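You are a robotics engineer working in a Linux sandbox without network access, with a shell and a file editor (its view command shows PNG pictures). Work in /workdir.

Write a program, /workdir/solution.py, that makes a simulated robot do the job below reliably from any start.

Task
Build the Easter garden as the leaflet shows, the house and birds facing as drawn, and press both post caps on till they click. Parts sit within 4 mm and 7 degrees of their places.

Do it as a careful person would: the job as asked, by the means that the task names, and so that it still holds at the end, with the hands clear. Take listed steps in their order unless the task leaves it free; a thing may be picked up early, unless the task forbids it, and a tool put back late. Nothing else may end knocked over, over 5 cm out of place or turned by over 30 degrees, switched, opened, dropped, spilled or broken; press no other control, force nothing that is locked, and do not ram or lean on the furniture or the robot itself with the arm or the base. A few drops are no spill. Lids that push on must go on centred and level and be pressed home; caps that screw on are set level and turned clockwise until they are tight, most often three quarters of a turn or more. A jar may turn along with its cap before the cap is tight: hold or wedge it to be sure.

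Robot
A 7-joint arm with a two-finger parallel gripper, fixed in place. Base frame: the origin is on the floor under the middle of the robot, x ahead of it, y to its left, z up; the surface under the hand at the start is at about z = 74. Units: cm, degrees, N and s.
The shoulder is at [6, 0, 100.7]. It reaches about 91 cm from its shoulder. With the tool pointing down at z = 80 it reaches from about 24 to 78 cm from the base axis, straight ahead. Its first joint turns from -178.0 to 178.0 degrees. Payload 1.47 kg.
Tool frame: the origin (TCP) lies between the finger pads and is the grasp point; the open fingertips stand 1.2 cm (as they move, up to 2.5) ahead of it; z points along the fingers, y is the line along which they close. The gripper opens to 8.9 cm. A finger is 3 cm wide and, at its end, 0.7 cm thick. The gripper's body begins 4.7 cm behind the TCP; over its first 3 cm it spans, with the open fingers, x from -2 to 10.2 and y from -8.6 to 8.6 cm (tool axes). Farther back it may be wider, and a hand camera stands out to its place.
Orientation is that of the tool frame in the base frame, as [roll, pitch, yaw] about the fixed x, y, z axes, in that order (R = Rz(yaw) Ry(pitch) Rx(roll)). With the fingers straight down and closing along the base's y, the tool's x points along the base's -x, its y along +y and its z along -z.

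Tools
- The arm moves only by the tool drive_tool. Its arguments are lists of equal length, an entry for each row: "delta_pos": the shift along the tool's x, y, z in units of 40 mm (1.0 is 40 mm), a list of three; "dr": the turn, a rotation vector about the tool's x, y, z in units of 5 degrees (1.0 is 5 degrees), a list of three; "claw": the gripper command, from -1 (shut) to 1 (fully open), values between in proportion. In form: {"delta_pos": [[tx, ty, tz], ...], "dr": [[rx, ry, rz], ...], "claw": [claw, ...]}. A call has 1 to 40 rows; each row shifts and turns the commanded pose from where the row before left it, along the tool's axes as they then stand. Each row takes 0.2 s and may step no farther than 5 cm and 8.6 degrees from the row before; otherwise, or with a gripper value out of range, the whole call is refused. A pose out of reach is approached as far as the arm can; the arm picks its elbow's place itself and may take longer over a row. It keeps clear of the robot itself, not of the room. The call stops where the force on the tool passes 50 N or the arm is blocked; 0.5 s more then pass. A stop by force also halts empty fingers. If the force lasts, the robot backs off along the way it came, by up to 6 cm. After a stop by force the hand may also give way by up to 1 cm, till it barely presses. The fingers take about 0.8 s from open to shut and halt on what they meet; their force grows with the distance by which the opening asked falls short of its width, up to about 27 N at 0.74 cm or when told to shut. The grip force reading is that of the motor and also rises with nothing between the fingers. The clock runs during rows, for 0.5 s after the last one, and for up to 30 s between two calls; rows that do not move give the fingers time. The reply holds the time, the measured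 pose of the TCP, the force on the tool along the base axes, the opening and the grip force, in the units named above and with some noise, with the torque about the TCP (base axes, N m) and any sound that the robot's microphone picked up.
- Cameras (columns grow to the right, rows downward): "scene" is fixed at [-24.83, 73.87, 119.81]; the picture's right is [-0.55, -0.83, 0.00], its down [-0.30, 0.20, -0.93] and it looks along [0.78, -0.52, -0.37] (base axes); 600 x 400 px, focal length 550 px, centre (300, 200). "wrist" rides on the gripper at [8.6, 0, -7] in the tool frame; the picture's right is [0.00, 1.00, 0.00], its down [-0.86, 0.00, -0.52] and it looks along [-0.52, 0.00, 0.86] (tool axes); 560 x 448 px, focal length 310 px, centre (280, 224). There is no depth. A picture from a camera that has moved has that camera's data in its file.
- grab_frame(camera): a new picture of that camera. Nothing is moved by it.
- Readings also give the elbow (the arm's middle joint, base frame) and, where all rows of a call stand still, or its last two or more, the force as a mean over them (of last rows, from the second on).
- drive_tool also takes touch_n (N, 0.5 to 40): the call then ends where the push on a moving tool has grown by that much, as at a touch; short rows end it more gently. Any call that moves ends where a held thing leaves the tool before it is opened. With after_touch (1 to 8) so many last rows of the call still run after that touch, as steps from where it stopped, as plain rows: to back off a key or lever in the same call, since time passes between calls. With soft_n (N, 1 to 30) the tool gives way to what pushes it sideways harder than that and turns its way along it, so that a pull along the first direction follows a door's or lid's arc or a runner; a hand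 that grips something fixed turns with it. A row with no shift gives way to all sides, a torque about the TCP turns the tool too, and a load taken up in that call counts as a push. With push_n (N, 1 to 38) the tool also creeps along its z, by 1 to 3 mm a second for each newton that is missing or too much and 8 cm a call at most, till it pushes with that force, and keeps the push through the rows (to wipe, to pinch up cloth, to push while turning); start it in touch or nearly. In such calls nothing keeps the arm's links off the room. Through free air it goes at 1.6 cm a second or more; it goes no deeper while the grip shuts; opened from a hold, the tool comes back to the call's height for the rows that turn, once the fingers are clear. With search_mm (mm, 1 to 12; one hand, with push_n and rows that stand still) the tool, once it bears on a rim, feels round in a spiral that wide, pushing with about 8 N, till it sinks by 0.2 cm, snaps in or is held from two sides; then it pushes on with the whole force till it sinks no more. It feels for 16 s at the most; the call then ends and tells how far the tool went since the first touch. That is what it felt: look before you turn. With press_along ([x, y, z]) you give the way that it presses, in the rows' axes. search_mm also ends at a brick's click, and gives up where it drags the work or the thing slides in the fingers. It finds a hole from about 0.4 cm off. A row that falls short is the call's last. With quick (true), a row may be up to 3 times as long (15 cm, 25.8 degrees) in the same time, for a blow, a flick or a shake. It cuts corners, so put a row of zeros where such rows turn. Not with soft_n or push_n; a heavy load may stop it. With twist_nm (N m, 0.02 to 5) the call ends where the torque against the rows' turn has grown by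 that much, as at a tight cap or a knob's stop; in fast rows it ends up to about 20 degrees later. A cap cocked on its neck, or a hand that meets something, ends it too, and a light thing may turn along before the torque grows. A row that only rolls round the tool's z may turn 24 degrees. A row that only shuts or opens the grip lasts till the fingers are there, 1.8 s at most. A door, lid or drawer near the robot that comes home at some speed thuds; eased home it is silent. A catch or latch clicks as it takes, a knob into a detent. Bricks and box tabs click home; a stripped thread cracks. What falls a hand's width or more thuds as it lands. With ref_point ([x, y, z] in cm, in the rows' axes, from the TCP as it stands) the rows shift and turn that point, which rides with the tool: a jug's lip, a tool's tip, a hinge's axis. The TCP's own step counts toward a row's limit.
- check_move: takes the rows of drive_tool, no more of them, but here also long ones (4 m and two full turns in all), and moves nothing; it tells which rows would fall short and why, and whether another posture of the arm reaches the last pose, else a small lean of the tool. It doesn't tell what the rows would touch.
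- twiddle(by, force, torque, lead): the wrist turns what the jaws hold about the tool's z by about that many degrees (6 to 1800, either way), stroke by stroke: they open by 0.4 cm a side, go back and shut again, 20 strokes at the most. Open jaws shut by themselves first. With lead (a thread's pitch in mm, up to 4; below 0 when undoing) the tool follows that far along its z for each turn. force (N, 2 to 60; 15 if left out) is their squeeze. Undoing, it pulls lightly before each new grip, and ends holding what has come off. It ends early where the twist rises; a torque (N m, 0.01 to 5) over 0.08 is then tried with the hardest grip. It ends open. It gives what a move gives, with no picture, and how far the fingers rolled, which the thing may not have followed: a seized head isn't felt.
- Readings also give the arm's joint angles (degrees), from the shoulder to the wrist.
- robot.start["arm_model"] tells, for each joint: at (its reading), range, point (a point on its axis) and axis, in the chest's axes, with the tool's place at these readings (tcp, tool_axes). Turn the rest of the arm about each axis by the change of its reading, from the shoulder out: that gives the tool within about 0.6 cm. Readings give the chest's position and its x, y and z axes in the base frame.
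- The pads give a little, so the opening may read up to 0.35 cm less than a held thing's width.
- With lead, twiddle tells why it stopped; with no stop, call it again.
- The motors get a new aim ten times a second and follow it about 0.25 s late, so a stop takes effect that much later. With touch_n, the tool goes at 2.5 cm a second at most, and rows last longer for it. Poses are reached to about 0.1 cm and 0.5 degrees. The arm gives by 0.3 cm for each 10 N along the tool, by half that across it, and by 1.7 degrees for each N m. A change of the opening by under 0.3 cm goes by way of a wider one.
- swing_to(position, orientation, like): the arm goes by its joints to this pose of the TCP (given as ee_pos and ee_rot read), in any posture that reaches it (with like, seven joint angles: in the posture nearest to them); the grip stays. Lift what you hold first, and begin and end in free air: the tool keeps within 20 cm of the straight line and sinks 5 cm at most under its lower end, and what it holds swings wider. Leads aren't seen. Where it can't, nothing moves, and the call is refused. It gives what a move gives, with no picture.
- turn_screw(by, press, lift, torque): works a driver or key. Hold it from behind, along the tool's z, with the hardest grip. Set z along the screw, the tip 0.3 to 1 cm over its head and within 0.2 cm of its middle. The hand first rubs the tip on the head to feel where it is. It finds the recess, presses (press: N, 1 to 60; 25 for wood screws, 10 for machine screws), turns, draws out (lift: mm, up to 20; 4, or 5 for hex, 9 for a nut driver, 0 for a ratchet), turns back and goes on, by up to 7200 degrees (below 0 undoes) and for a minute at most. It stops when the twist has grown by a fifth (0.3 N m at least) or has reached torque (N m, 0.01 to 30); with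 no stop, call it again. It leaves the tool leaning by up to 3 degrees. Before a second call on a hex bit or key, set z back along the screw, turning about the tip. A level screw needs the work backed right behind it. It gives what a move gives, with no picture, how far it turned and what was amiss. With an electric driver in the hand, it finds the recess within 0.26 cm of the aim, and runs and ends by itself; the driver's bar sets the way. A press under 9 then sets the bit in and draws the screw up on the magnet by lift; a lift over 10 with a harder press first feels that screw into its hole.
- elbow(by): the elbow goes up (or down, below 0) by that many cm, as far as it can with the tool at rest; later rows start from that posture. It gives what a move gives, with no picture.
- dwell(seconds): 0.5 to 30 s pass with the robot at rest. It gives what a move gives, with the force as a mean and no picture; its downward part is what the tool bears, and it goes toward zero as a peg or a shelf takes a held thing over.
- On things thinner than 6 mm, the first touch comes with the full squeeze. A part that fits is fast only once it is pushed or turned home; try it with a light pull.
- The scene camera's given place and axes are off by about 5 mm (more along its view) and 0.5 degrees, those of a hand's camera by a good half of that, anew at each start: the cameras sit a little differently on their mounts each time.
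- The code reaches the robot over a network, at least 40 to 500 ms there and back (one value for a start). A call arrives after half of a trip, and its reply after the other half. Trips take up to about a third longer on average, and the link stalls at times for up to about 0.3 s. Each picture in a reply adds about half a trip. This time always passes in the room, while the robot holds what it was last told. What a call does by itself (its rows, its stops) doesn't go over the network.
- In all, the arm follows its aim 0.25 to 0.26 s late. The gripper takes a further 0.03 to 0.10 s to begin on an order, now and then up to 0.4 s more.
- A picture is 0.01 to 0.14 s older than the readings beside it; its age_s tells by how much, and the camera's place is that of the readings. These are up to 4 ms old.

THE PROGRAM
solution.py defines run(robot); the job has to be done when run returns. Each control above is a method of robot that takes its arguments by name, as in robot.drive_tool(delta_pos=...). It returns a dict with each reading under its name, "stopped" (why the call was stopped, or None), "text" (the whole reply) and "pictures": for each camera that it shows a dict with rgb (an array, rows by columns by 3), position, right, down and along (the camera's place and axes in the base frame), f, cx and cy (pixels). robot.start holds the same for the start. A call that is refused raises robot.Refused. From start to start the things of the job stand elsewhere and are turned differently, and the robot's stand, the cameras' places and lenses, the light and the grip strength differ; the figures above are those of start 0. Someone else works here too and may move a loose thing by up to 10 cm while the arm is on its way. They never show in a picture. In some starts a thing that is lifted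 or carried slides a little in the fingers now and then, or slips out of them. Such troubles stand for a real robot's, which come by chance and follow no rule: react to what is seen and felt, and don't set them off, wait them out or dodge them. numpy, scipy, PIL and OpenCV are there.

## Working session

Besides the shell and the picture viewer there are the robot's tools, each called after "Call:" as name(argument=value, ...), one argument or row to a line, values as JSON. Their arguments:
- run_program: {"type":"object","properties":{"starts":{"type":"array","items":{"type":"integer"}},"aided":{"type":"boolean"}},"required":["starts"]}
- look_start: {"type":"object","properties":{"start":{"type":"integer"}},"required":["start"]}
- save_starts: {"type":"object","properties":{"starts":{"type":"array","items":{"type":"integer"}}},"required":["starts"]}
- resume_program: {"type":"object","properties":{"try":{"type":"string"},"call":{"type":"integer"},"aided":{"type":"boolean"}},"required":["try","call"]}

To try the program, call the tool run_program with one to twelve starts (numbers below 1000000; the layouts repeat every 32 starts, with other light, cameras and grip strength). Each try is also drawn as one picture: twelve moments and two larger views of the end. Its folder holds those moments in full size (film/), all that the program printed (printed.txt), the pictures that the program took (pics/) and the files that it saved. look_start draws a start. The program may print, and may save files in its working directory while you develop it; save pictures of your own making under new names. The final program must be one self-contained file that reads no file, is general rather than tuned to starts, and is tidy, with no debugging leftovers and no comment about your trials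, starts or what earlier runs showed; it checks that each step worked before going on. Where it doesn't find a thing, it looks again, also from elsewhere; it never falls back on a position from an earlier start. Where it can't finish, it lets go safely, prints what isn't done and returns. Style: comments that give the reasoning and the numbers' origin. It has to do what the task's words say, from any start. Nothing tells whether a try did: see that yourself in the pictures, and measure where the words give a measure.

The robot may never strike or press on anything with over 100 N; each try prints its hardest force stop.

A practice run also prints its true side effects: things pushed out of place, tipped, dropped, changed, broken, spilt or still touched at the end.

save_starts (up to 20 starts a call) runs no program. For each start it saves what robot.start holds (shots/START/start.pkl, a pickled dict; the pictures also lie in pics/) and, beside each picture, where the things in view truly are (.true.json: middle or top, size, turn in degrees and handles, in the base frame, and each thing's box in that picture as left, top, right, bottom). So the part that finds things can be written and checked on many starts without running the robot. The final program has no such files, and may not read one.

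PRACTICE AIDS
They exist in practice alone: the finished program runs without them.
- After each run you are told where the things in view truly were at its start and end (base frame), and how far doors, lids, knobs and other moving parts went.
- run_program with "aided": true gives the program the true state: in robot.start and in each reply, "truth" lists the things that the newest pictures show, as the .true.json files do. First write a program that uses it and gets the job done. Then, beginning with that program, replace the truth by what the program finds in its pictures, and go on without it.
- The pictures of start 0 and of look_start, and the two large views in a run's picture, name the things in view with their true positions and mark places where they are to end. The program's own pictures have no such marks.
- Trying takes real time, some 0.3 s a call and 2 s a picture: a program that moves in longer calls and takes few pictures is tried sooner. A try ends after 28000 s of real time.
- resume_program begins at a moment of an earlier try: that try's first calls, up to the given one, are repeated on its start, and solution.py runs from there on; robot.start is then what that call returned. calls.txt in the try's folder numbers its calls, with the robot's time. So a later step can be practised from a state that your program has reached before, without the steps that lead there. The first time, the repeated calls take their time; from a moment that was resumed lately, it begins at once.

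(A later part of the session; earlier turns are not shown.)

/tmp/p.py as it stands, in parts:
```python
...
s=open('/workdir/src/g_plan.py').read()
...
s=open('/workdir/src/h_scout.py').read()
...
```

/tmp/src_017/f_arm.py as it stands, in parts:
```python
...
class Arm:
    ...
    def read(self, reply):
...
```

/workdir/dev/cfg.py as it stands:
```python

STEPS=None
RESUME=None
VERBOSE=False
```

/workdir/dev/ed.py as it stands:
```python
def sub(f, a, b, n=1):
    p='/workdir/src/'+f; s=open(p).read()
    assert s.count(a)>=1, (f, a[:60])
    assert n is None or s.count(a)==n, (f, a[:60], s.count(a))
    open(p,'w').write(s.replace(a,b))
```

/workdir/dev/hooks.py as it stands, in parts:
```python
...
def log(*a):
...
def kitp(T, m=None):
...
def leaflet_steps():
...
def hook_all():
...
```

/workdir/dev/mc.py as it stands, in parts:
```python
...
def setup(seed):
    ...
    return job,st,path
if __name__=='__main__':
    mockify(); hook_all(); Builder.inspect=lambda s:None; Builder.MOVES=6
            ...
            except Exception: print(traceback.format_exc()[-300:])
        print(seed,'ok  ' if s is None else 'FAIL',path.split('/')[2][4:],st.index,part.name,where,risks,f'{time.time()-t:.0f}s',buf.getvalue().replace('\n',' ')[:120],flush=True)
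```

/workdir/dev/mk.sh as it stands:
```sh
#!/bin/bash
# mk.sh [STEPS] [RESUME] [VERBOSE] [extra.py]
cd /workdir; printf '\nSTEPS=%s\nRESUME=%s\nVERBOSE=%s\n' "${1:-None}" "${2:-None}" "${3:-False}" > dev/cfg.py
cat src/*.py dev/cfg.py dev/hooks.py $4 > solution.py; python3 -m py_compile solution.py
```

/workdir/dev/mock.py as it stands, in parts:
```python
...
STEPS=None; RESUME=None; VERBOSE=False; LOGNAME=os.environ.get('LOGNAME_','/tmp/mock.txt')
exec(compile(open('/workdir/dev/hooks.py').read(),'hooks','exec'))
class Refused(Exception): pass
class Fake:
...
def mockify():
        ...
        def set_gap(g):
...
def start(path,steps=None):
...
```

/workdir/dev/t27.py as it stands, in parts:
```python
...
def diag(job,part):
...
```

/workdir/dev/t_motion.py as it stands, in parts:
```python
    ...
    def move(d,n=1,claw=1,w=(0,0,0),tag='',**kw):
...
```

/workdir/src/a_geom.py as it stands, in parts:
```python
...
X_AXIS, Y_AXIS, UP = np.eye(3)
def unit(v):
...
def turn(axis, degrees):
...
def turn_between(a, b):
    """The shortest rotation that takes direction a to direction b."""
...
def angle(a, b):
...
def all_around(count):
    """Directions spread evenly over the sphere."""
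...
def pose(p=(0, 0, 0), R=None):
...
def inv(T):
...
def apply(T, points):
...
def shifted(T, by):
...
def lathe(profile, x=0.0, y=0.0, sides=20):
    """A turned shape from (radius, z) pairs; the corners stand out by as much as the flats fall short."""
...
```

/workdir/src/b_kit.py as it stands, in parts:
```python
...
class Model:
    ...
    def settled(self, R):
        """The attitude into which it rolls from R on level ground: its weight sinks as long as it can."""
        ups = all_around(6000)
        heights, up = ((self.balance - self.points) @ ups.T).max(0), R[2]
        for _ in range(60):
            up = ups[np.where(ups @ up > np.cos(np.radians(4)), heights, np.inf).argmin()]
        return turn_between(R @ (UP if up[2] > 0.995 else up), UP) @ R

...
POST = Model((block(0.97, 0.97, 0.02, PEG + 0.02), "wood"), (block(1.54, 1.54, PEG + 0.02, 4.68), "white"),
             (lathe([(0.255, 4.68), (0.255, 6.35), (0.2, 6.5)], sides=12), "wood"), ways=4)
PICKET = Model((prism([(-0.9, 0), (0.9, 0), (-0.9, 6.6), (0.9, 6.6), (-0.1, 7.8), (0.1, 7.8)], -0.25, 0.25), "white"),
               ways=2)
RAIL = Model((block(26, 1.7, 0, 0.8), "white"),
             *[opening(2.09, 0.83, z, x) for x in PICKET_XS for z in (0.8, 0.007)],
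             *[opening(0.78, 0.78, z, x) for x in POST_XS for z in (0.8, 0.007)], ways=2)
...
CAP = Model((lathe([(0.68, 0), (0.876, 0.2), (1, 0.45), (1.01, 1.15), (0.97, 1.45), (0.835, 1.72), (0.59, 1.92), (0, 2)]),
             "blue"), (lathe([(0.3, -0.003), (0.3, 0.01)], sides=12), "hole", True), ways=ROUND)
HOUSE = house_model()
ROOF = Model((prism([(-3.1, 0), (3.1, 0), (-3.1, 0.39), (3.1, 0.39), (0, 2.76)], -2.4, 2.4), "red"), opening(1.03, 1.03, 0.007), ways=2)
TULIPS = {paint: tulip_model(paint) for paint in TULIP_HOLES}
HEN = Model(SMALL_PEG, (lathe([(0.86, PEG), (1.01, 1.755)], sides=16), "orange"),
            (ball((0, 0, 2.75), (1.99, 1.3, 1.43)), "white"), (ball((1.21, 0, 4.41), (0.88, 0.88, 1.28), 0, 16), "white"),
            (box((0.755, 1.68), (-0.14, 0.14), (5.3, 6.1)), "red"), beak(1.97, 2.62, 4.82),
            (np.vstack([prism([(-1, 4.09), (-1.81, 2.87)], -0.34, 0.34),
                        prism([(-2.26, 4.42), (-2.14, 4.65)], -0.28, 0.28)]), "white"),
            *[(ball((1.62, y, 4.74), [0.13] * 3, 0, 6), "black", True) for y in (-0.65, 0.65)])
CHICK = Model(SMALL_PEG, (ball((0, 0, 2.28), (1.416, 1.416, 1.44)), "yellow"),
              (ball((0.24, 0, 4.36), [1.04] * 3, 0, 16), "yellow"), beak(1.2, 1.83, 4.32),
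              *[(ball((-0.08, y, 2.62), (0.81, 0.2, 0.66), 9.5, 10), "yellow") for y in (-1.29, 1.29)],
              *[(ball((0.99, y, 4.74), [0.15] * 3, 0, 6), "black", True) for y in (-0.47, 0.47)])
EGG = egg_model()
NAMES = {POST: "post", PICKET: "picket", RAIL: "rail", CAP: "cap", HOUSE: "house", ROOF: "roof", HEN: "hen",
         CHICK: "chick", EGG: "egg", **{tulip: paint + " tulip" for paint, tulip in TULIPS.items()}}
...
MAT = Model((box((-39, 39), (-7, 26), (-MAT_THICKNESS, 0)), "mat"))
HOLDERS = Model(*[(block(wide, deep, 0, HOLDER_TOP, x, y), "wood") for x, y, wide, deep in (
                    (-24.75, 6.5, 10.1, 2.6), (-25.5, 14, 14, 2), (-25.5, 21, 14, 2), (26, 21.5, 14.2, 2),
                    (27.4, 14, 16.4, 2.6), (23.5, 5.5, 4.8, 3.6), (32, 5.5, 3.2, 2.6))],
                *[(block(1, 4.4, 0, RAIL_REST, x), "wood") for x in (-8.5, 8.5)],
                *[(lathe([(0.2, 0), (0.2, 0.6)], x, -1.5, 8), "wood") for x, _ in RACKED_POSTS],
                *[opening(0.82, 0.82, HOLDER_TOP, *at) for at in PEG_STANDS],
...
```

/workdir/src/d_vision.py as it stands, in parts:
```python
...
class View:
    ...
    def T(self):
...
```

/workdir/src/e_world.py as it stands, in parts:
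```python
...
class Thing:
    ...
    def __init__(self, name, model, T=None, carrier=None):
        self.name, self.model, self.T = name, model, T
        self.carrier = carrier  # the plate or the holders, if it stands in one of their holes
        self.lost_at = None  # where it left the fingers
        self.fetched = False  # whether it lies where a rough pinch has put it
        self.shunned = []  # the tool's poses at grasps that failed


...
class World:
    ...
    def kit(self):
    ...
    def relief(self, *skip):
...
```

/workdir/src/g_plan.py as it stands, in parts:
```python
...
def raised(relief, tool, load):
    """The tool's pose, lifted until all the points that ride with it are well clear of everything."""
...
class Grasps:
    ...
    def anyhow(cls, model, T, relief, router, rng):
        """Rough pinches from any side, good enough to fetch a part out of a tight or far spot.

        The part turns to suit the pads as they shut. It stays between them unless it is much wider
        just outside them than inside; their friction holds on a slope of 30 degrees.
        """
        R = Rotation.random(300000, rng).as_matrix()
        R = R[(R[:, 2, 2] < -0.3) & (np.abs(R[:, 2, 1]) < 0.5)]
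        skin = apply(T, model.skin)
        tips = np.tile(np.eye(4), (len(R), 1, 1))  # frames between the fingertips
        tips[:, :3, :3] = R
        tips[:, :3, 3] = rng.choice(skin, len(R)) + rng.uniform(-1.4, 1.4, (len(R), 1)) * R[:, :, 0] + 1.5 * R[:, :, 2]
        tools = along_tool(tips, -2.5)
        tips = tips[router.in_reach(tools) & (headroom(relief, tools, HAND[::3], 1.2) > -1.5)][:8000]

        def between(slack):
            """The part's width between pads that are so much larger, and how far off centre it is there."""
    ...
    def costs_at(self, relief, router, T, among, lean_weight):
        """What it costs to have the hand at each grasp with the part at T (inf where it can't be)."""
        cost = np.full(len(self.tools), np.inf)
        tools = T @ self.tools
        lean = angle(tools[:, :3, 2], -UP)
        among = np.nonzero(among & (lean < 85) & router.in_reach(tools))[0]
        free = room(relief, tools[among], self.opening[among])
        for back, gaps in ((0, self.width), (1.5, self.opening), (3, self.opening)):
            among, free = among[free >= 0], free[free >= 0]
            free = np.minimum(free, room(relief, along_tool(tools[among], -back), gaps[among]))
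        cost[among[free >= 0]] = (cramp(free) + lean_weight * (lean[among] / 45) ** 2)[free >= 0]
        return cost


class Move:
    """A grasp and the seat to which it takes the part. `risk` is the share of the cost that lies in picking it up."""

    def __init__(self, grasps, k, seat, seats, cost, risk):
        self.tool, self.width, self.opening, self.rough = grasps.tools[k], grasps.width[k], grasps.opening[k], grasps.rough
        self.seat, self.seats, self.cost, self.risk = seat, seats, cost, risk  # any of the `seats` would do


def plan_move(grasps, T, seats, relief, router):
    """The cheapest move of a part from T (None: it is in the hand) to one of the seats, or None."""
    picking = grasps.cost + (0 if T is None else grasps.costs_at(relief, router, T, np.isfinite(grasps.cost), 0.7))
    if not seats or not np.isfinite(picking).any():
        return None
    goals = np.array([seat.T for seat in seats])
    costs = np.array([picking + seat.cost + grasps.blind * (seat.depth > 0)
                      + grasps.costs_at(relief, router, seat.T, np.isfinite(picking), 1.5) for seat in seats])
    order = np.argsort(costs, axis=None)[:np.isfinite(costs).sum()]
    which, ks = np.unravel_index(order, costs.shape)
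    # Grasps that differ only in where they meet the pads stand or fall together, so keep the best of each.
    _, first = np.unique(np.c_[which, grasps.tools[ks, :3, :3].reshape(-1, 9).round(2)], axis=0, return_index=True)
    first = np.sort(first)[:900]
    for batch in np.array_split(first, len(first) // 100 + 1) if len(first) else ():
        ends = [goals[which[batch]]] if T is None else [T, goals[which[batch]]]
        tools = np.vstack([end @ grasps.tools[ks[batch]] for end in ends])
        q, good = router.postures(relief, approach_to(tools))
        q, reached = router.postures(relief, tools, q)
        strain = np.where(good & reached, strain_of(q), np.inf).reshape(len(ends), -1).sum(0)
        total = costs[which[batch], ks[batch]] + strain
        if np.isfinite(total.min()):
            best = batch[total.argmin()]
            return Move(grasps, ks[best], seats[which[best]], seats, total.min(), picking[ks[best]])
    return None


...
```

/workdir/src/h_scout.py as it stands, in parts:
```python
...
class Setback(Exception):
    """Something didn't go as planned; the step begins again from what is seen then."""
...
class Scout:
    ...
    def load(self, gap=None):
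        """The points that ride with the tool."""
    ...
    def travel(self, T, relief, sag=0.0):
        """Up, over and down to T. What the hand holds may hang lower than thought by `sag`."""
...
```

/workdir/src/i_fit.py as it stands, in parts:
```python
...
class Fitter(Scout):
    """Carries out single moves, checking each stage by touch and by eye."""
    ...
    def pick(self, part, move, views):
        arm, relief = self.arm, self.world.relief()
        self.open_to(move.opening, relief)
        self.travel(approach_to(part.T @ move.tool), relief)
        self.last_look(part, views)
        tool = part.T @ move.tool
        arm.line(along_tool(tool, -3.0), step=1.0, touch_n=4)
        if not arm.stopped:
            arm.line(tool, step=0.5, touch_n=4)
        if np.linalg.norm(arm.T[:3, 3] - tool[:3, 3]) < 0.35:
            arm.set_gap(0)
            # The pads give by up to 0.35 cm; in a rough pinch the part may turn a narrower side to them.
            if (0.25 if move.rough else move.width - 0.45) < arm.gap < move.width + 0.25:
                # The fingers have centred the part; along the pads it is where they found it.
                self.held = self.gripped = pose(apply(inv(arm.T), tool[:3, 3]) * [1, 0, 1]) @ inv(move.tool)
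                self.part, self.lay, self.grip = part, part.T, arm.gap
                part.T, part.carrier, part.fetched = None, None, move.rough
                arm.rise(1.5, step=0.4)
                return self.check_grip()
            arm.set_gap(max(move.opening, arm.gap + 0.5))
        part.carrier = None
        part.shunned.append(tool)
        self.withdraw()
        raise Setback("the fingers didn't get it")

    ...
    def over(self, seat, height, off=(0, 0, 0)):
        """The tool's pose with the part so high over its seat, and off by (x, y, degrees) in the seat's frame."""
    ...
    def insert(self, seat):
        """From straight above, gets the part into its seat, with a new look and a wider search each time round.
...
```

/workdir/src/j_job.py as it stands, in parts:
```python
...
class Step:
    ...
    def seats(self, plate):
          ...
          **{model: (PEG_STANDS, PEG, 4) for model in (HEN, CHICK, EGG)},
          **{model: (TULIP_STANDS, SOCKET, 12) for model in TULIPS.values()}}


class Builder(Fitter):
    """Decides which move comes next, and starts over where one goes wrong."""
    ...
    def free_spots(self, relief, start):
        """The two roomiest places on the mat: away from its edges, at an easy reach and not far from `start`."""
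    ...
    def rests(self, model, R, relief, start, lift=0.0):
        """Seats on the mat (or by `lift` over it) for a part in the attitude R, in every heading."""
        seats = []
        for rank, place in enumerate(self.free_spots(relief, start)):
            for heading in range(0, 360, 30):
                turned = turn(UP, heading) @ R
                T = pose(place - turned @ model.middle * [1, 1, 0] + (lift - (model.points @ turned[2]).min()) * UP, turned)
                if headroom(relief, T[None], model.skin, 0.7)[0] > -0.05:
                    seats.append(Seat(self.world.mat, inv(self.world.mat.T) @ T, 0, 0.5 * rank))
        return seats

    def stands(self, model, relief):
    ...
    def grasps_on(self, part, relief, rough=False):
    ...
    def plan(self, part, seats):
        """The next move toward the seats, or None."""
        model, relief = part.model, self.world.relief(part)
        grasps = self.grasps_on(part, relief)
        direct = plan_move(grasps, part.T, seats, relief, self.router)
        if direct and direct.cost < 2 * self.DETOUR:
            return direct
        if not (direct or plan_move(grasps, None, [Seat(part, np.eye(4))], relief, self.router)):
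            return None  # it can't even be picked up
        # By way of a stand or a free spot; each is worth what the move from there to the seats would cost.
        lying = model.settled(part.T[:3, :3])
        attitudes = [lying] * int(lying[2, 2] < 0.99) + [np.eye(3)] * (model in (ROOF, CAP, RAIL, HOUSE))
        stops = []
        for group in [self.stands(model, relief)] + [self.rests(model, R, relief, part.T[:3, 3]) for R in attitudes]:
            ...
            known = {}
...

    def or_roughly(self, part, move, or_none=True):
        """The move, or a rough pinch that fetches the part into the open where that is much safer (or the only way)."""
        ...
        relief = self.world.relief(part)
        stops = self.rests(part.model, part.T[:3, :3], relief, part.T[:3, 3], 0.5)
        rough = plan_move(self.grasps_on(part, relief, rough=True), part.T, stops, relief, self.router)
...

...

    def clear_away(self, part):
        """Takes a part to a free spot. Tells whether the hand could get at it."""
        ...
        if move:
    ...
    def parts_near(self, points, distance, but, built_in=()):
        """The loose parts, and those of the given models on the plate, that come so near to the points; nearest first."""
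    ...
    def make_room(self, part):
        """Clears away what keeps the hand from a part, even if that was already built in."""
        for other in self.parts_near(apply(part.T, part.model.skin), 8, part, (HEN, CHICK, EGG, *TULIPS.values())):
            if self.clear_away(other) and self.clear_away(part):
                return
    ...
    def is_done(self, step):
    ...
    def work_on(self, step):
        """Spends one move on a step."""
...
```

```bash
cd /workdir/dev; cat > /tmp/e1.py <<'E'
import sys; sys.path.insert(0,'/workdir/dev')
from ed import sub
sub('b_kit.py','''        ups = all_around(6000)
        heights, up = ((self.balance - self.points) @ ups.T).max(0), R[2]
        for _ in range(60):
            up = ups[np.where(ups @ up > np.cos(np.radians(4)), heights, np.inf).argmin()]
''','''        steps, up = unit(lathe([(0, 1), (0.02, 1), (0.07, 1)], sides=120)), R[2]  # of 0, 1 and 4 degrees, every way
        for _ in range(60):
            ups = steps @ turn_between(UP, up).T
            up = ups[((self.balance - self.points) @ ups.T).max(0).argmin()]
''')
E
python3 /tmp/e1.py; grep -n "def lathe" -A8 ../src/a_geom.py; grep -n "def turn_between" -A8 ../src/a_geom.py; cat lib.py | head -20
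cat > t48.py <<'E'
from lib import *
rng=np.random.default_rng(0)
for m in (POST,PICKET,RAIL,CAP,HOUSE,ROOF,HEN,CHICK,EGG,TULIPS['red']):
    cl=[]
    for R in Rotation.random(150,rng).as_matrix():
        u=m.settled(R)[2]
        for c in cl:
            if min(angle(S[:3,:3]@u,c[0]) for S in m.symmetries+([pose(R=np.diag([1,-1,1]))] if m.ways==1 else []))<15: c[1]+=1; break
        else: cl.append([u,1])
    print(NAMES[m],[(f"tilt{angle(u,UP):.0f} az{np.degrees(np.arctan2(u[1],u[0])):.0f}",n) for u,n in sorted(cl,key=lambda c:-c[1])])
E
OMP_NUM_THREADS=1 python3 t48.py; grep -h "identify.*tilt [0-9][0-9]" ../runs/01[2-8]_start*/log.txt | awk '{for(i=1;i<=NF;i++) if($i=="->") n=$(i+1); for(i=1;i<=NF;i++) if($i=="tilt") print n, int($(i+1)/5)*5}' | sort | uniq -c
```

```text
131:def lathe(profile, x=0.0, y=0.0, sides=20):
132-    """A turned shape from (radius, z) pairs; the corners stand out by as much as the flats fall short."""
133-    a = np.arange(sides) * 2 * np.pi / sides
134-    grow = 2 / (1 + np.cos(np.pi / sides))
135-    return np.array([(x + grow * r * np.cos(t), y + grow * r * np.sin(t), z)
136-                     for r, z in profile for t in (a if r > 1e-6 else a[:1])])
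137-
138-
139-def ball(middle, radii, pitch=0.0, sides=20):
29:def turn_between(a, b):
30-    """The shortest rotation that takes direction a to direction b."""
31-    axis = np.cross(a, b)
32-    if np.linalg.norm(axis) < 1e-9:
33-        axis = np.cross(a, [0.6, 0.48, 0.64])
34-    return turn(axis, angle(a, b))
35-
36-
37-def angle(a, b):
import glob,os,pickle,time,sys,json
_src=os.path.join(os.path.dirname(os.path.abspath(__file__)),'..','src')
for _f in sorted(glob.glob(_src+'/*.py')): exec(compile(open(_f).read(),_f,'exec'))
from mont import mont
np.set_printoptions(precision=3,suppress=True,linewidth=200)
def overlay(things,v,S=2,at=None,half=None,gamma=.75,col=(0,255,255),others=()):
    if at is None: M=np.array([[S,0,(S-1)/2],[0,S,(S-1)/2]]); size=tuple((v.size*S).astype(int))
    else: c=v.pixels(at); M=np.array([[S,0,half*S-S*c[0]],[0,S,half*S-S*c[1]]]); size=(int(2*half*S),)*2
    im=cv2.warpAffine(v.rgb,M,size,flags=cv2.INTER_CUBIC); im=(255*(im/255.)**gamma).astype(np.uint8)
    for m,T in things:
        p,n=outline(m,T,v,others)
        for q in v.pixels(apply(T,p))@M[:,:2].T+M[:,2]: cv2.circle(im,tuple(np.round(q).astype(int)),1 if S>2 else 0,col,-1)
    return im
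def views_of(run,mount=None):
    mount=np.eye(4) if mount is None else mount; L=pickle.load(open(f'/workdir/runs/{run}/log.pkl','rb'))
    out=[]
    for l in L:
        v=View(l['pic'],mount,l['T'],l['gap']) if l['cam']=='wrist' else View(l['pic'],np.eye(4)); v.tag=l.get('tag'); v.truth=l.get('truth'); v.cam=l['cam']; out.append(v)
    return out
def yaw(T): return np.degrees(np.arctan2(T[1,0],T[0,0]))
post [('tilt90 az-0', 149), ('tilt0 az-137', 1)]
picket [('tilt90 az-90', 117), ('tilt90 az-180', 31), ('tilt0 az14', 2)]
rail [('tilt180 az90', 106), ('tilt91 az90', 44)]
cap [('tilt89 az-117', 123), ('tilt141 az117', 10), ('tilt0 az-70', 10), ('tilt172 az-41', 7)]
house [('tilt90 az-90', 60), ('tilt90 az-180', 24), ('tilt90 az-0', 19), ('tilt38 az90', 13), ('tilt144 az90', 12), ('tilt43 az0', 8), ('tilt150 az-180', 6), ('tilt151 az0', 3), ('tilt0 az-136', 3), ('tilt43 az-180', 2)]
roof [('tilt143 az0', 69), ('tilt0 az58', 56), ('tilt89 az-90', 25)]
hen [('tilt98 az-96', 146), ('tilt56 az0', 3), ('tilt56 az-180', 1)]
chick [('tilt107 az10', 60), ('tilt92 az-138', 46), ('tilt102 az-92', 37), ('tilt84 az-153', 5), ('tilt80 az171', 1), ('tilt71 az61', 1)]
egg [('tilt83 az-99', 36), ('tilt96 az9', 35), ('tilt83 az-45', 27), ('tilt96 az-27', 25), ('tilt83 az-153', 25), ('tilt0 az100', 2)]
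red tulip [('tilt83 az-117', 142), ('tilt180 az-67', 8)]
      3 cap 10
      4 cap 15
      2 cap 40
      1 cap 55
      1 cap 85
      1 cap 90
      4 cap 95
      1 chick 10
      1 chick 100
      4 chick 95
      1 egg 80
      4 egg 85
      1 hen 55
      1 hen 90
      1 house 175
      1 house 35
      1 house 70
      3 house 90
     10 picket 90
      1 pink 75
     25 pink 80
      4 pink 85
      2 purple 75
     26 purple 80
      4 purple 85
      1 purple 90
      1 red 75
     32 red 80
      1 red 85
      3 red 90
      2 roof 10
```

```bash
cd /workdir/dev; grep -l "identify -> chick.*tilt \(9\|10\)[0-9]" ../runs/01[2-8]_start*/log.txt; grep -h "identify -> chick.*tilt \(9\|10\)[0-9]" ../runs/01[2-8]_start*/log.txt; cat > t49.py <<'E'
"""every stable attitude in the open"""
import sys,os
WHICH=sys.argv[1]; sys.argv=['x','9'+WHICH[:2],'900']
src=open('mc.py').read().split("if __name__")[0]; exec(src)
mockify(); hook_all(); Builder.inspect=lambda s:None
CASES={'a':[(1,90,0),(7,90,90),(7,90,0),(8,90,90),(10,89,0),(10,141,0),(10,180,0),(11,90,-90),(11,90,90),(11,90,0),(11,38,90),(11,144,90),(11,43,0),(11,150,0)],
'b':[(12,143,0),(12,90,90),(16,98,-96),(16,56,0),(16,56,180),(18,107,10),(18,92,-138),(18,102,-92),(18,80,171),(19,83,0),(19,96,9),(15,83,0),(15,180,0)]}[WHICH[0]]
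if len(WHICH)>1: CASES=[CASES[int(k)] for k in WHICH[1:].split(',')]
for n,(k,tilt,az) in enumerate(CASES):
    rng=np.random.default_rng(n); job=start('../runs/017_start6/'+sorted(f for f in os.listdir('../runs/017_start6') if f.startswith('state'))[0]); W=job.world
    job.steps=leaflet_steps()[:k+1]; used=[]
    for st in job.steps:
        st.part=[p for p in W.parts if p.model is st.model and p not in used][0]; used.append(st.part); seat=st.seats(W.plate)[0]
        if st.index<k: st.seat=seat; st.part.T,st.part.carrier=seat.T,W.plate
    part=st.part; model=part.model; part.T=part.carrier=None; relief=W.relief(); job.arm.clicks=0
    u=np.array([np.sin(np.radians(tilt))*np.cos(np.radians(az)),np.sin(np.radians(tilt))*np.sin(np.radians(az)),np.cos(np.radians(tilt))])
    stops=job.rests(model,model.settled(turn_between(u,UP)),relief,apply(W.kit,(10,3,0)))
    if not stops: print('no rest',k); continue
    part.T=stops[rng.integers(len(stops))].T; where=kitp(part.T,model); t=time.time(); buf=io.StringIO(); log('#### case',n); risks=[]
    pk=Fitter.pick
    def pick(p,m,v): risks.append(f"{'R'*m.rough}{m.risk:.0f}/{m.cost:.0f}{'' if p is part else p.name[:3]}>{m.seat.carrier.name[:3]}{angle(m.seat.T[:3,2],UP):.0f}"); return pk(job,p,m,v)
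    job.pick=pick
    with contextlib.redirect_stdout(buf):
        try:
            while (s:=next((s for s in job.steps if not job.is_done(s)),None)) and s.moves<5 and buf.getvalue().count('\n')<2: job.work_on(s)
        except Exception: print(traceback.format_exc()[-300:])
    print(n,'ok  ' if s is None else 'FAIL',part.name,(tilt,az),risks,f'{time.time()-t:.0f}s',buf.getvalue().replace('\n',' ')[:120],flush=True)
E
export OMP_NUM_THREADS=1; (python3 t49.py a > /tmp/a.txt 2>&1 &  python3 t49.py b > /tmp/b.txt 2>&1; wait); cat /tmp/a.txt /tmp/b.txt
```

```text
../runs/013_start8/log.txt
../runs/014_start10/log.txt
../runs/018_start0/log.txt
[  21    40]   identify -> chick True [37.04 31.6   0.61] tilt 96 yaw -179 sup 0.88 paint 2.4 area 29.1 merit 147.0
[ 336   475]   identify -> chick [15.32 -1.62  1.21] tilt 95 yaw -68 sup 0.79 paint 2.6 area 32.7 merit 163.7
[  24    43]   identify -> chick [29.76 29.24  0.55] tilt 95 yaw -55 sup 0.91 paint 2.3 area 78.8 merit 395.8
[ 870  2176]   identify -> chick [29.81 28.99  0.78] tilt 99 yaw -93 sup 0.89 paint 2.4 area 32.7 merit 166.4
[ 892  2217]   identify -> chick [16.03 -1.02  1.31] tilt 101 yaw -125 sup 0.94 paint 2.5 area 31.5 merit 167.5
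Still running in the background as job /tmp/bash_jobs.1000/7914ac3b3085 (pid 4614).
```

```bash
cd /workdir; awk '/==== 18 chick/,/==== 19/' runs/018_start0/log.txt | grep -E "====|plan|identify|pick|standing" | cut -c1-220 | head -30; cat /tmp/a.txt /tmp/b.txt
```

```text
[ 947  2321] work_on ==== 18 chick move 0
[ 953  2329]   identify -> chick [24.56 -9.95  2.15] tilt 0 yaw -51 sup 0.95 paint 2.5 area 27.6 merit 147.2
[ 953  2331]   plan -> to plate [ 3.6  10.23  0.89] tilt 0 yaw -89 cost 1.7 risk 1.3 w 2.90 open 3.8 lean 20/20 cam [ 0.9  0.1 -0.3] [ 0.8 -0.5 -0.3] tcp [0.37 0.53 4.05]
[ 961  2339]   pick -> gap 2.75 of 2.9 off [-0.03 -0.    0.04]
[ 983  2372]   standing -> chick 0.03 n1 [-0.    0.03  0.04] turn 0.7
[ 983  2372] work_on ==== 19 egg move 0
0 ok   post (90, 0) ['5/13>hol0', '0/0>pla0'] 21s 
1 ok   picket (90, 90) ['R5/5>mat90', '3/11>pla0'] 37s 
2 ok   picket (90, 0) ['5/13>hol0', '0/0>pla0'] 17s 
no rest 8
4 ok   cap (89, 0) ['5/10>pla0'] 42s 
5 ok   cap (141, 0) ['2/13>mat90', '5/10>pla0'] 77s 
6 FAIL cap (180, 0) ['0/22>mat172', '0/22>mat172', '0/22>mat172', '0/22>mat172', '0/22>mat172'] 212s 
7 ok   house (90, -90) ['1/4>pla0'] 1s 
8 ok   house (90, 90) ['0/9>mat90', '2/5>pla0'] 15s 
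9 ok   house (90, 0) ['1/6>mat0', '0/0>pla0'] 15s 
10 ok   house (38, 90) ['0/1>pla0'] 1s 
11 ok   house (144, 90) ['0/10>mat90', '4/8>pla0'] 24s 
12 ok   house (43, 0) ['0/1>pla0'] 1s 
13 ok   house (150, 0) ['1/10>mat90', '0/8>mat90', '3/4>pla0'] 40s 
0 FAIL roof (143, 0) ['0/19>mat143', '0/19>mat143', '0/19>mat143', '0/19>mat143', '0/19>mat143'] 26s 
1 ok   roof (90, 90) ['3/14>mat90', '4/7>pla0'] 8s 
2 ok   hen (98, -96) ['6/15>hol0', '0/0>pla0'] 6s 
3 ok   hen (56, 0) ['2/2>pla0'] 1s 
4 ok   hen (56, 180) ['0/6>mat56', '1/2>pla0'] 9s 
5 ok   chick (107, 10) ['7/13>mat0', '1/2>pla0'] 9s 
6 ok   chick (92, -138) ['R0/0>mat91', '3/18>hol0', '2/2>pla0'] 19s 
7 FAIL chick (102, -92) ['0/14>mat102', '0/14>mat102', '0/14>mat102', '0/14>mat102', '0/14>mat102'] 45s 
8 ok   chick (80, 171) ['5/13>hol0', '2/2>pla0'] 8s 
9 ok   egg (83, 0) ['0/11>mat83', '5/6>pla0'] 34s 
10 ok   egg (96, 9) ['0/14>mat96', 'R0/0>mat96', '2/18>pla0'] 90s 
11 ok   purple tulip (83, 0) ['5/7>pla0'] 1s 
```

```bash
cd /workdir; awk '/==== 17 chick/,/==== 18/' runs/018_start0/log.txt | grep -E "====|plan|identify|pick|standing|SETB" | cut -c1-220 | head -30; tail -1 /tmp/b.txt; awk '/#### case 7/,/#### case 8/' /tmp/mc_log_9b.txt | head -8 | cut -c1-220
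```

```text
[ 862  2165] work_on ==== 17 chick move 0
[ 870  2176]   identify -> chick [29.81 28.99  0.78] tilt 99 yaw -93 sup 0.89 paint 2.4 area 32.7 merit 166.4
[ 870  2180]   plan -> NONE
[ 870  2186]   plan_aside -> ROUGH to mat [18.41 -2.23  2.48] tilt 99 yaw -123 cost 1.0 risk 0.2 w 5.37 open 6.2 lean 18/18 cam [-0.   1.   0.3] [0.4 0.9 0.3] tcp [1.45 1.51 2.67]
[ 877  2197]   pick -> gap 5.45 of 5.371699333190918 off [-0.06  0.    0.01]
[ 885  2208] work_on ==== 17 chick move 1
[ 892  2217]   identify -> chick [16.03 -1.02  1.31] tilt 101 yaw -125 sup 0.94 paint 2.5 area 31.5 merit 167.5
[ 892  2223]   plan -> to holders [32.   5.5  0.2] tilt 0 yaw -90 cost 29.3 risk 14.7 w 2.90 open 3.8 lean 62/41 cam [ 0.3 -0.5  0.8] [ 0.6 -0.4 -0.7] tcp [1.38 1.98 3.13]
[ 900  2234]   pick -> gap 2.78 of 2.9 off [ 0.02  0.   -0.08]
[ 916  2266] work_on ==== 17 chick move 2
[ 916  2267]   plan -> to plate [-4.63  9.75  0.88] tilt 0 yaw -89 cost 1.7 risk 1.3 w 2.90 open 3.8 lean 20/20 cam [ 0.8 -0.6 -0.3] [ 0.8 -0.5 -0.3] tcp [0.38 0.52 4.05]
[ 923  2280]   pick -> gap 2.79 of 2.9 off [-0.02 -0.    0.  ]
[ 947  2321]   standing -> chick 0.04 n1 [0.01 0.04 0.05] turn 1.1
[ 947  2321] work_on ==== 18 chick move 0
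12 FAIL purple tulip (180, 0) ['1/23>mat180', '1/23>mat180', '1/23>mat180', '1/23>mat180', '1/23>mat180'] 371s 
[  23    78] #### case 7
[  23    78] work_on ==== 18 chick move 0
[  26    84]   plan -> NONE
[  26    87]   plan_aside -> to mat [ 0.03 -3.49  2.03] tilt 102 yaw -17 cost 14.2 risk 0.0 w 2.90 open 3.7 lean 0/0 cam [0.3 1.  0. ] [0.3 1.  0. ] tcp [-0.04 -1.06  2.05]
[  28    87]     last_look -> [0. 0. 0.]
[  32    87]   pick -> gap 2.9 of 2.9 off [ 0.  0. -0.]
[  34    87]   regard -> True foot moved [0. 0. 0.] turn(tool) [0. 0. 0.] spin 0.0
[  41    87] work_on ==== 18 chick move 1
```

```bash
cd /workdir/dev; cat > /tmp/e2.py <<'E'
import sys; sys.path.insert(0,'/workdir/dev')
from ed import sub
sub('g_plan.py','''    costs = np.array([picking + seat.cost + grasps.blind * (seat.depth > 0)
                      + grasps.costs_at(relief, router, seat.T, np.isfinite(picking), 1.5) for seat in seats])
''','''    costs = np.array([picking + grasps.costs_in(seat, relief, router, np.isfinite(picking)) for seat in seats])
''')
sub('g_plan.py','''        return cost


class Move:''','''        return cost

    def costs_in(self, seat, relief, router, among):
        """The same for a seat. In the kit's own stands and on the mat the part may drop the last 0.5 cm, should the fingers touch first."""
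        cost = self.costs_at(relief, router, seat.T, among, 1.5)
        if seat.carrier.model in (HOLDERS, MAT):
            cost = np.minimum(cost, 2.5 + self.costs_at(relief, router, shifted(seat.T, 0.5 * UP), among & (cost > 2.5), 1.5))
        return cost + seat.cost + self.blind * (seat.depth > 0)


class Move:''')
sub('i_fit.py','''None, None, move.rough''','''None, None, move.seat.carrier is self.world.mat''')
sub('e_world.py','''# whether it lies where a rough pinch has put it''','''# whether it lies in the open, where the hand has put it''')
s=open('/workdir/src/j_job.py').read()
a=s.index('        stops = self.rests(part.model, part.T[:3, :3], relief, part.T[:3, 3], 0.5)'); b=s.index('    def clear_away')
s=s[:a]+'''        stops = self.ways_down(part, relief) if part.fetched else self.rests(part.model, part.T[:3, :3], relief, part.T[:3, 3], 0.5)
        rough = plan_move(self.grasps_on(part, relief, rough=True), part.T, stops, relief, self.router)
        return rough if rough and not (move and move.risk < rough.risk + self.DETOUR) else move

    def ways_down(self, part, relief):
        """Seats on the mat that leave a part as upright as can be: it is laid down, or let go on an edge to tip over."""
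        model, R = part.model, part.T[:3, :3]
        righting = np.cross(R[:, 2], UP) + 1e-3 * R[:, 1]
        turns = [turn(righting, a) for a in (0, 45, 65, 85, 105) if a < angle(R[:, 2], UP) + 10]
        stops, laid = [], []
        for tipped in (by @ R for by in turns + [turn(R[:, 2], a) for a in (45, -45, 90, -90)] * (not model.round)):
            settled = model.settled(tipped)
            tilt = min(angle(settled[2], S[:3, 2]) for S in model.symmetries)
            known = any(angle(settled[2], other[2]) < 20 for other in laid)
            if tilt < 5 and model not in STEADY:
                continue
            laid.append(settled)
            as_before = angle(settled[2], laid[0][2]) < 20
            for attitude, cost in [(settled, 0)] * (not known) + [(tipped, 3)] * (not as_before):
                for stop in self.rests(model, attitude, relief, part.T[:3, 3]):
                    stop.cost += cost + tilt / 10 + as_before * (4 + 12 * part.fetched)
                    stops.append(stop)
        return stops

    def plan_aside(self, part):
        """Any move into the open, with a proper hold or else roughly."""
        relief = self.world.relief(part)
        stops = self.stands(part.model, relief) + self.ways_down(part, relief)
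        return self.or_roughly(part, plan_move(self.grasps_on(part, relief), part.T, stops, relief, self.router))

'''+s[b:]
s=s.replace("[np.eye(3)] * (model in (ROOF, CAP, RAIL, HOUSE))","[np.eye(3)] * (model in STEADY)")
s=s.replace('''for model in TULIPS.values()}}

''','''for model in TULIPS.values()}}
STEADY = (ROOF, CAP, RAIL, HOUSE)  # these also stand on the bare mat

''',1)
open('/workdir/src/j_job.py','w').write(s)
E
python3 /tmp/e2.py; export OMP_NUM_THREADS=1; (python3 t49.py a6,5 > /tmp/a.txt 2>&1 &  python3 t49.py b0,5,6,7,10 > /tmp/b.txt 2>&1; wait); cat /tmp/a.txt /tmp/b.txt
```

```text
0 ok   cap (180, 0) ['2/16>mat127', '2/15>mat89', '6/8>pla0'] 116s 
1 ok   cap (141, 0) ['3/12>mat89', '5/10>pla0'] 75s 
0 ok   roof (143, 0) ['1/8>mat58', '1/2>pla0'] 7s 
1 ok   chick (107, 10) ['7/26>hol0', '2/3>pla0'] 5s 
2 ok   chick (92, -138) ['R0/0>mat91', '3/17>hol0', '2/2>pla0'] 16s 
3 ok   chick (102, -92) ['7/25>hol0', '2/2>pla0'] 6s 
4 ok   egg (96, 9) ['R0/0>mat96', '5/7>pla0'] 31s 
```

```bash
cd /workdir; grep -n -B12 -A6 "slipped" runs/016_start4/log.txt | cut -c1-200 | head -50; grep -l "slipped" runs/*/log.txt; grep -h -i "slip\|slid" runs/*/printed.txt | sort | uniq -c | head; ls runs/018_start0 | grep -v state | head -20
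```

```text
runs/017_start6/log.txt
      1 The red tulip: it slipped out of the fingers.
      1 While setting it down: it slipped out of the fingers.
calls.txt
film
film.png
log.txt
pics
pics.pkl
printed.txt
solution.py
```

```bash
cd /workdir; grep -n -B14 -A10 "slipped" runs/017_start6/log.txt | cut -c1-210 | head -60; cat runs/016_start4/printed.txt | head; grep -n "SETBACK" runs/016_start4/log.txt | head -5
```

```text
151-[ 352   585]   pick -> gap 4.82 of 4.8 off [-0.02  0.   -0.01]
152-[ 356   591]   regard -> True foot moved [-0.04  0.    0.03] turn(tool) [ 0.5  1.2 -0.5] spin 0.5
153-[ 359   596]     regard -> True foot moved [-0.02 -0.    0.02] turn(tool) [ 0. -0.  0.] spin -0.0
154-[ 361   601]       . 3.5 F [0.8, -0.3, -0.1] gap 4.82 foot [-0.07  0.07  1.02] -0.2 | row 13: TOUCH | 
155-[ 363   608]       . 10.0 F [-1.7, -0.9, 6.3] gap 4.82 foot [-0.01  0.07  0.04] -0.2 |  | 
156-[ 363   608]     sink -> aim [-0. -0.] -0.0 hover [-0.01  0.01  1.4 ] end [-0.01  0.07  0.04] -0.2 F [-1.7 -0.9  6.3]
157-[ 368   614]   standing -> roof 0.08 n1 [ 0.04 -0.05  0.08] turn 0.5
158-[ 368   614] work_on ==== 13 red tulip move 0
159-[ 375   621]   identify -> red tulip [26.83  5.75  0.76] tilt 83 yaw 171 sup 0.90 paint 2.4 area 24.0 merit 121.7
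160-[ 375   622]   plan -> NONE
161-[ 375   626]   plan_aside -> ROUGH to mat [ 0.29 -2.58  0.81] tilt 83 yaw -9 cost 1.8 w 0.65 open 1.4 lean 4/3 cam [-0. -1. -0.] [ 0.  1. -0.] tcp [ 2.31 -1.15 -0.57]
162-[ 378   631]     last_look -> [-0.    0.01 -0.01]
163-[ 381   634]     . F [2.2, -2.2, 0.5] gap 0.61  |  | 
164-[ 382   637]     . F [0.0, 0.3, 0.3] gap 0.02  | row 4: the held thing left the tool | 
165:[ 382   637]     SETBACK in pick it slipped out of the fingers
166-[ 382   637] work_on ==== 13 red tulip move 1
167-[ 382   637]   search red tulip
168-[ 390   645]     identify -> red tulip [27.32  5.91  0.72] tilt 83 yaw -162 sup 0.90 paint 2.3 area 24.5 merit 122.8
169-[ 396   652]   identify -> red tulip [27.32  5.9   0.77] tilt 83 yaw 175 sup 0.93 paint 2.6 area 24.6 merit 133.6
170-[ 396   687]   plan -> to mat [3.01 2.98 0.39] tilt 83 yaw 116 cost 25.4 w 2.15 open 3.0 lean 20/17 cam [-0.  1. -0.] [0.9 0.5 0. ] tcp [ 1.22 -2.07  5.07]
171-[ 399   701]     last_look -> [ 0.01 -0.   -0.01]
172-[ 401   704]     . 4 F [-0.9, -0.3, 1.2] gap 2.96  | row 7: TOUCH | 
173-[ 403   706]     SETBACK in pick the fingers didn't get it
174-[ 403   707] work_on ==== 13 red tulip move 2
175-[ 410   715]   identify -> red tulip [27.35  5.94  0.75] tilt 83 yaw 174 sup 0.89 paint 2.4 area 24.5 merit 125.1
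The picket: the arm stopped: the held thing left the tool; the commanded pose is now the measured one.
While setting it down: it slipped out of the fingers.
The picket: the hand can't get at it.
The picket: the hand can't get at it.
The picket: the hand can't get at it.
The picket: the hand can't get at it.
The picket: the hand can't get at it.
The picket: the hand can't get at it.
The picket: the hand can't get at it.
The picket: the hand can't get at it.
126:[ 218   326]     SETBACK in make_room the hand can't get at it
132:[ 227   346]     SETBACK in make_room the hand can't get at it
138:[ 234   367]     SETBACK in make_room the hand can't get at it
144:[ 243   388]     SETBACK in make_room the hand can't get at it
150:[ 250   408]     SETBACK in make_room the hand can't get at it
```

```bash
cd /workdir; sed -n 104,126p runs/016_start4/log.txt | cut -c1-230; for f in runs/01[3-8]_start*/printed.txt; do echo $f $(wc -l < $f); done | tr '\n' ' '
```

```text
[ 183   275]       . 3.5 F [-0.1, -0.1, 0.3] gap 0.5 foot [0.09 0.01 1.09] -0.2 | row 8: TOUCH | 
[ 184   277]       . 3.5 F [-1.0, 0.4, 0.5] gap 0.5 foot [ 0.04 -0.05  1.13] -0.2 | row 5: TOUCH | 
[ 184   277]     sink -> aim [-0. -0.] 0.0 hover [ 0.16 -0.06  1.44] end [ 0.04 -0.05  1.13] -0.2 F [-1.   0.4  0.5]
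[ 186   280]       . 3.5 F [0.2, -0.2, 0.2] gap 0.5 foot [-0.06  0.04  1.18] 0.1 | row 11: TOUCH | 
[ 186   280]     sink -> aim [-0.02  0.02] 0.0 hover [-0.07 -0.04  1.43] end [-0.06  0.04  1.18] 0.1 F [ 0.2 -0.2  0.2]
[ 188   282]       . 3.5 F [0.8, 0.5, -0.2] gap 0.5 foot [0.   0.02 1.17] 0.1 | row 9: TOUCH | 
[ 190   289]       . 3.5 F [0.0, 0.5, -0.3] gap 0.5 foot [ 0.1  -0.   -0.02] 0.1 | row 9: TOUCH | 
[ 190   289]     sink -> aim [0.03 0.02] 0.0 hover [0.01 0.03 1.48] end [ 0.1  -0.   -0.02] 0.1 F [ 0.   0.5 -0.3]
[ 195   294]   standing -> picket -0.02 n1 [ 0.    0.01 -0.02] turn 0.5
[ 195   294] work_on ==== 5 picket move 0
[ 195   295]   plan -> to plate [ 1.7  20.73  0.78] tilt 0 yaw 180 cost 0.0 w 0.5 open 1.3 lean 0/0 cam [-1.  0.  0.] [ 1. -0.  0.] tcp [0.   0.   6.67]
[ 197   297]     last_look -> [ 0.02 -0.03 -0.  ]
[ 201   301]   pick -> gap 0.48 of 0.5 off [-0.02  0.    0.14]
[ 204   303]   . F [-0.4, 0.9, 0.0] gap 0.0  | the held thing left the tool | stopped: the held thing left the tool; the commanded pose is now the measured one
[ 204   303]   recover holding
[ 204   303] work_on ==== 5 picket move 1
[ 204   303]   search picket
[ 211   310]     identify -> picket [-13.72  24.72   0.27] tilt 90 yaw -82 sup 0.91 paint 2.5 area 32.9 merit 171.6
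[ 218   317]   identify -> picket [-13.7   24.72   0.21] tilt 91 yaw -81 sup 0.92 paint 2.6 area 37.8 merit 203.3
[ 218   326]     plan_aside -> NONE
[ 218   326]   plan -> NONE
[ 218   326]   make_room picket
[ 218   326]     SETBACK in make_room the hand can't get at it
runs/013_start0/printed.txt 0 runs/013_start1/printed.txt 0 runs/013_start11/printed.txt 0 runs/013_start12/printed.txt 0 runs/013_start2/printed.txt 2 runs/013_start3/printed.txt 0 runs/013_start4/printed.txt 0 runs/013_start5/printed.txt 0 runs/013_start6/printed.txt 0 runs/013_start7/printed.txt 0 runs/013_start8/printed.txt 0 runs/013_start9/printed.txt 0 runs/014_start10/printed.txt 7 runs/014_start2/printed.txt 11 runs/015_start4/printed.txt 15 runs/015_start7/printed.txt 15 runs/016_start4/printed.txt 12 runs/016_start7/printed.txt 1 runs/017_start6/printed.txt 3 runs/017_start9/printed.txt 2 runs/018_start0/printed.txt 2 runs/018_start4/printed.txt 3 
```

```bash
cd /workdir/dev; cat > /tmp/e3.py <<'E'
import sys; sys.path.insert(0,'/workdir/dev')
from ed import sub
sub('j_job.py','''        seats = []
        for rank, place in enumerate(self.free_spots(relief, start)):
            for heading in range(0, 360, 30):
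''','''        seats, kit = [], self.world.kit
        places, headings = self.free_spots(relief, start), range(0, 360, 30)
        if model is RAIL:  # it only has room along the mat, before or behind its rests
            askew = np.degrees(np.arctan2(R[:, 0] @ kit[:3, 1], R[:, 0] @ kit[:3, 0]))
            places, headings = apply(kit, [(0, -4.5, 0), (0, 4.5, 0)]), (-askew, 180 - askew)
        for rank, place in enumerate(places):
            for heading in headings:
''')
E
python3 /tmp/e3.py; cat t28.py | head -30; cat > t50.py <<'E'
import sys
seeds=eval(sys.argv[1]); sys.argv=['x','900','900']
src=open('mc.py').read().split("if __name__")[0]; exec(src)
mockify(); hook_all(); ims=[]
for seed in seeds:
    job,st,path=setup(seed); part=st.part; W=job.world; r=W.relief(); h=np.clip((r.heights-W.kit[2,3]+.6)/8,0,1)
    im=cv2.applyColorMap((255*h**.6).astype(np.uint8),cv2.COLORMAP_TURBO)[...,::-1].transpose(1,0,2).copy()
    c=((apply(inv(W.kit)@part.T,part.model.skin)[:,:2]-r.LOW)/r.CELL).astype(int); im[c[:,1],c[:,0]]=255
    m=c.mean(0).astype(int); ims.append(im[m[1]-170:m[1]+170,m[0]-220:m[0]+220][::-1]); print(seed,kitp(part.T,part.model),apply(inv(W.kit),job.router.kinematics.shoulder))
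cv2.imwrite('../v/a.png',np.hstack(ims)[...,::-1])
E
OMP_NUM_THREADS=1 python3 t50.py "[20,48,75]"
```

```text
import sys,os
os.environ['LOGNAME_']='/tmp/x.txt'
exec(open('mock.py').read())
def draw(W,c,S=18,H=11):
    im=np.full((int(2*H*S),int(2*H*S),3),200,np.uint8); K=inv(W.kit)
    px=lambda p:(np.c_[p[:,0]-c[0]+H,c[1]+H-p[:,1]]*S).round().astype(np.int32)
    for t in W.things():
        for s in sorted(t.model.bulk,key=lambda s:apply(t.T,s.middle)[2]):
            h,sat,_,_,l,_=PAINTS[s.paint]; col=cv2.cvtColor(np.float32([[[h,sat,min(255,l*90)]]]),cv2.COLOR_HSV2RGB)[0,0]
            P=cv2.convexHull(px(apply(K@t.T,s.points))); cv2.fillConvexPoly(im,P,col.tolist()); cv2.polylines(im,[P],True,(0,0,0))
    return im
if __name__=='__main__':
  ims=[];L=[]
  for s,n in ((2,'hen'),(3,'roof'),(3,'hen'),(5,'egg'),(5,'red tulip'),(6,'red tulip'),(8,'pink tulip'),(9,'red tulip'),(12,'roof')):
    W=Un(open(f'../runs/013_start{s}/state00.pkl','rb')).load()['world']; p=[p for p in W.parts if p.name==n][0]
    ims.append(draw(W,apply(inv(W.kit)@p.T,p.model.middle))); L.append(f'{s} {n}')
  mont(ims,3,'../v/a.png',L)
20 [-7.94 27.48 -0.35] tilt 90 yaw 92 [ -2.77 -36.76  26.12]
48 [-10.26  24.5    0.25] tilt 90 yaw -79 [ -2.77 -36.74  26.1 ]
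75 [-26.38  16.98   0.24] tilt 90 yaw 96 [  2.18 -36.78  26.12]
```

View /workdir/v/a.png

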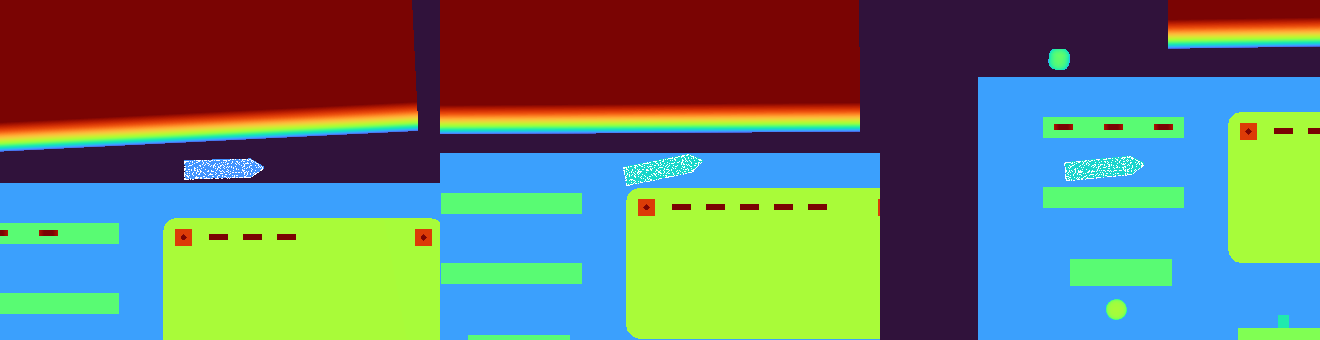

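```bash
cd /workdir/dev; cat > /tmp/e4.py <<'E'
import sys; sys.path.insert(0,'/workdir/dev')
from ed import sub
sub('g_plan.py','''        R = R[(R[:, 2, 2] < -0.3) & (np.abs(R[:, 2, 1]) < 0.5)]
''','''        R[::2, :, 1] = rng.choice(np.vstack([T[:3, :3].T, -T[:3, :3].T]), len(R) // 2)  # half of them close along its own axes
        R[:, :, 0] = unit(np.cross(R[:, :, 1], R[:, :, 2]))
        R[:, :, 2] = np.cross(R[:, :, 0], R[:, :, 1])
        R = R[(R[:, 2, 2] < -0.3) & (np.abs(R[:, 2, 1]) < 0.5)]
''')
sub('j_job.py','''        for other in self.parts_near(apply(part.T, part.model.skin), 8, part, (HEN, CHICK, EGG, *TULIPS.values())):
''','''        fenced = any(p.model is RAIL and p.carrier is self.world.plate for p in self.world.parts)
        for other in self.parts_near(apply(part.T, part.model.skin), 8, part, [HEN, CHICK, EGG, *TULIPS.values()] + [PICKET] * (not fenced)):
''')
E
python3 /tmp/e4.py; export OMP_NUM_THREADS=1; (for s in 20 75 13; do python3 mc.py $s $((s+1)); done > /tmp/a.txt 2>&1 & for s in 48 71 78 40; do python3 mc.py $s $((s+1)); done > /tmp/b.txt 2>&1; wait); cat /tmp/a.txt /tmp/b.txt
```

```text
20 ok   start7 5 picket [-7.94 27.48 -0.35] tilt 90 yaw 92 ['R8', '4', '0'] 19s 
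75 ok   start2 4 picket [-26.38  16.98   0.24] tilt 90 yaw 96 ['R5', '4', '0'] 14s 
13 ok   start7 17 chick [ 2.23 13.18  3.48] tilt 107 yaw -100 ['R1', '8', '1'] 11s 
48 ok   start11 7 picket [-10.26  24.5    0.25] tilt 90 yaw -79 ['R5', '4', '0'] 22s 
71 ok   start9 5 picket [-9.47 19.81  2.89] tilt 90 yaw 34 ['R0', '2', '0'] 19s 
78 ok   start4 8 rail [ 3.25 17.73  2.41] tilt 0 yaw -7 ['R0', '2'] 7s 
40 ok   start4 0 post [-9.02 21.89  2.77] tilt 90 yaw 54 ['6'] 8s 
```

```bash
cd /workdir/dev; cat > x_drop.py <<'E'


def extra_hooks():
    place0, work0 = Fitter.place, Builder.work_on
    D = {}
    def work_on(job, step):
        if not D:
            rng = np.random.default_rng(int(job.robot.start['pictures']['wrist']['rgb'].sum()) + globals().get('SALT', 0)); D['rng'] = rng
            D['steps'] = {int(rng.choice(g)) for g in globals().get('GROUPS', [(0, 1), (2, 3, 4), (5, 6, 7), (8, 9, 10), (11, 12), (13, 14, 15), (16, 17, 18, 19)])}
            log('DROPS', D['steps'])
        D['step'] = step
        work0(job, step)
        if step.moves >= 7 and not job.is_done(step): log('GIVING UP', step.index); print('GAVE UP', step.index); job.steps.remove(step)
    def place(job, move):
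        k = D['step'].index
        if k in D['steps'] and job.part is D['step'].part:
            D['steps'].discard(k); relief = job.world.relief(); t = D['rng'].choice([0.0, 0.3, 0.6, 0.9])
            a, b = job.arm.aim, move.seat.T @ inv(job.held); T = (b if t > 0.5 else a).copy(); T[:3, 3] = (1 - t) * a[:3, 3] + t * b[:3, 3]
            T[2, 3] = max(raised(relief, a, job.load())[2, 3], raised(relief, b, job.load())[2, 3], raised(relief, T, job.load(8))[2, 3])
            job.travel(T, relief); log('FORCED DROP', t, kitp(job.arm.T @ job.held, job.part.model))
            job.arm.set_gap(job.arm.gap + 0.6); job.arm.set_gap(0)
            raise Setback('forced drop')
        return place0(job, move)
    Builder.work_on, Fitter.place = work_on, place
E
cd ..; dev/mk.sh None None False dev/x_drop.py; cp -r src /tmp/src_019
```

```text
(no output)
```

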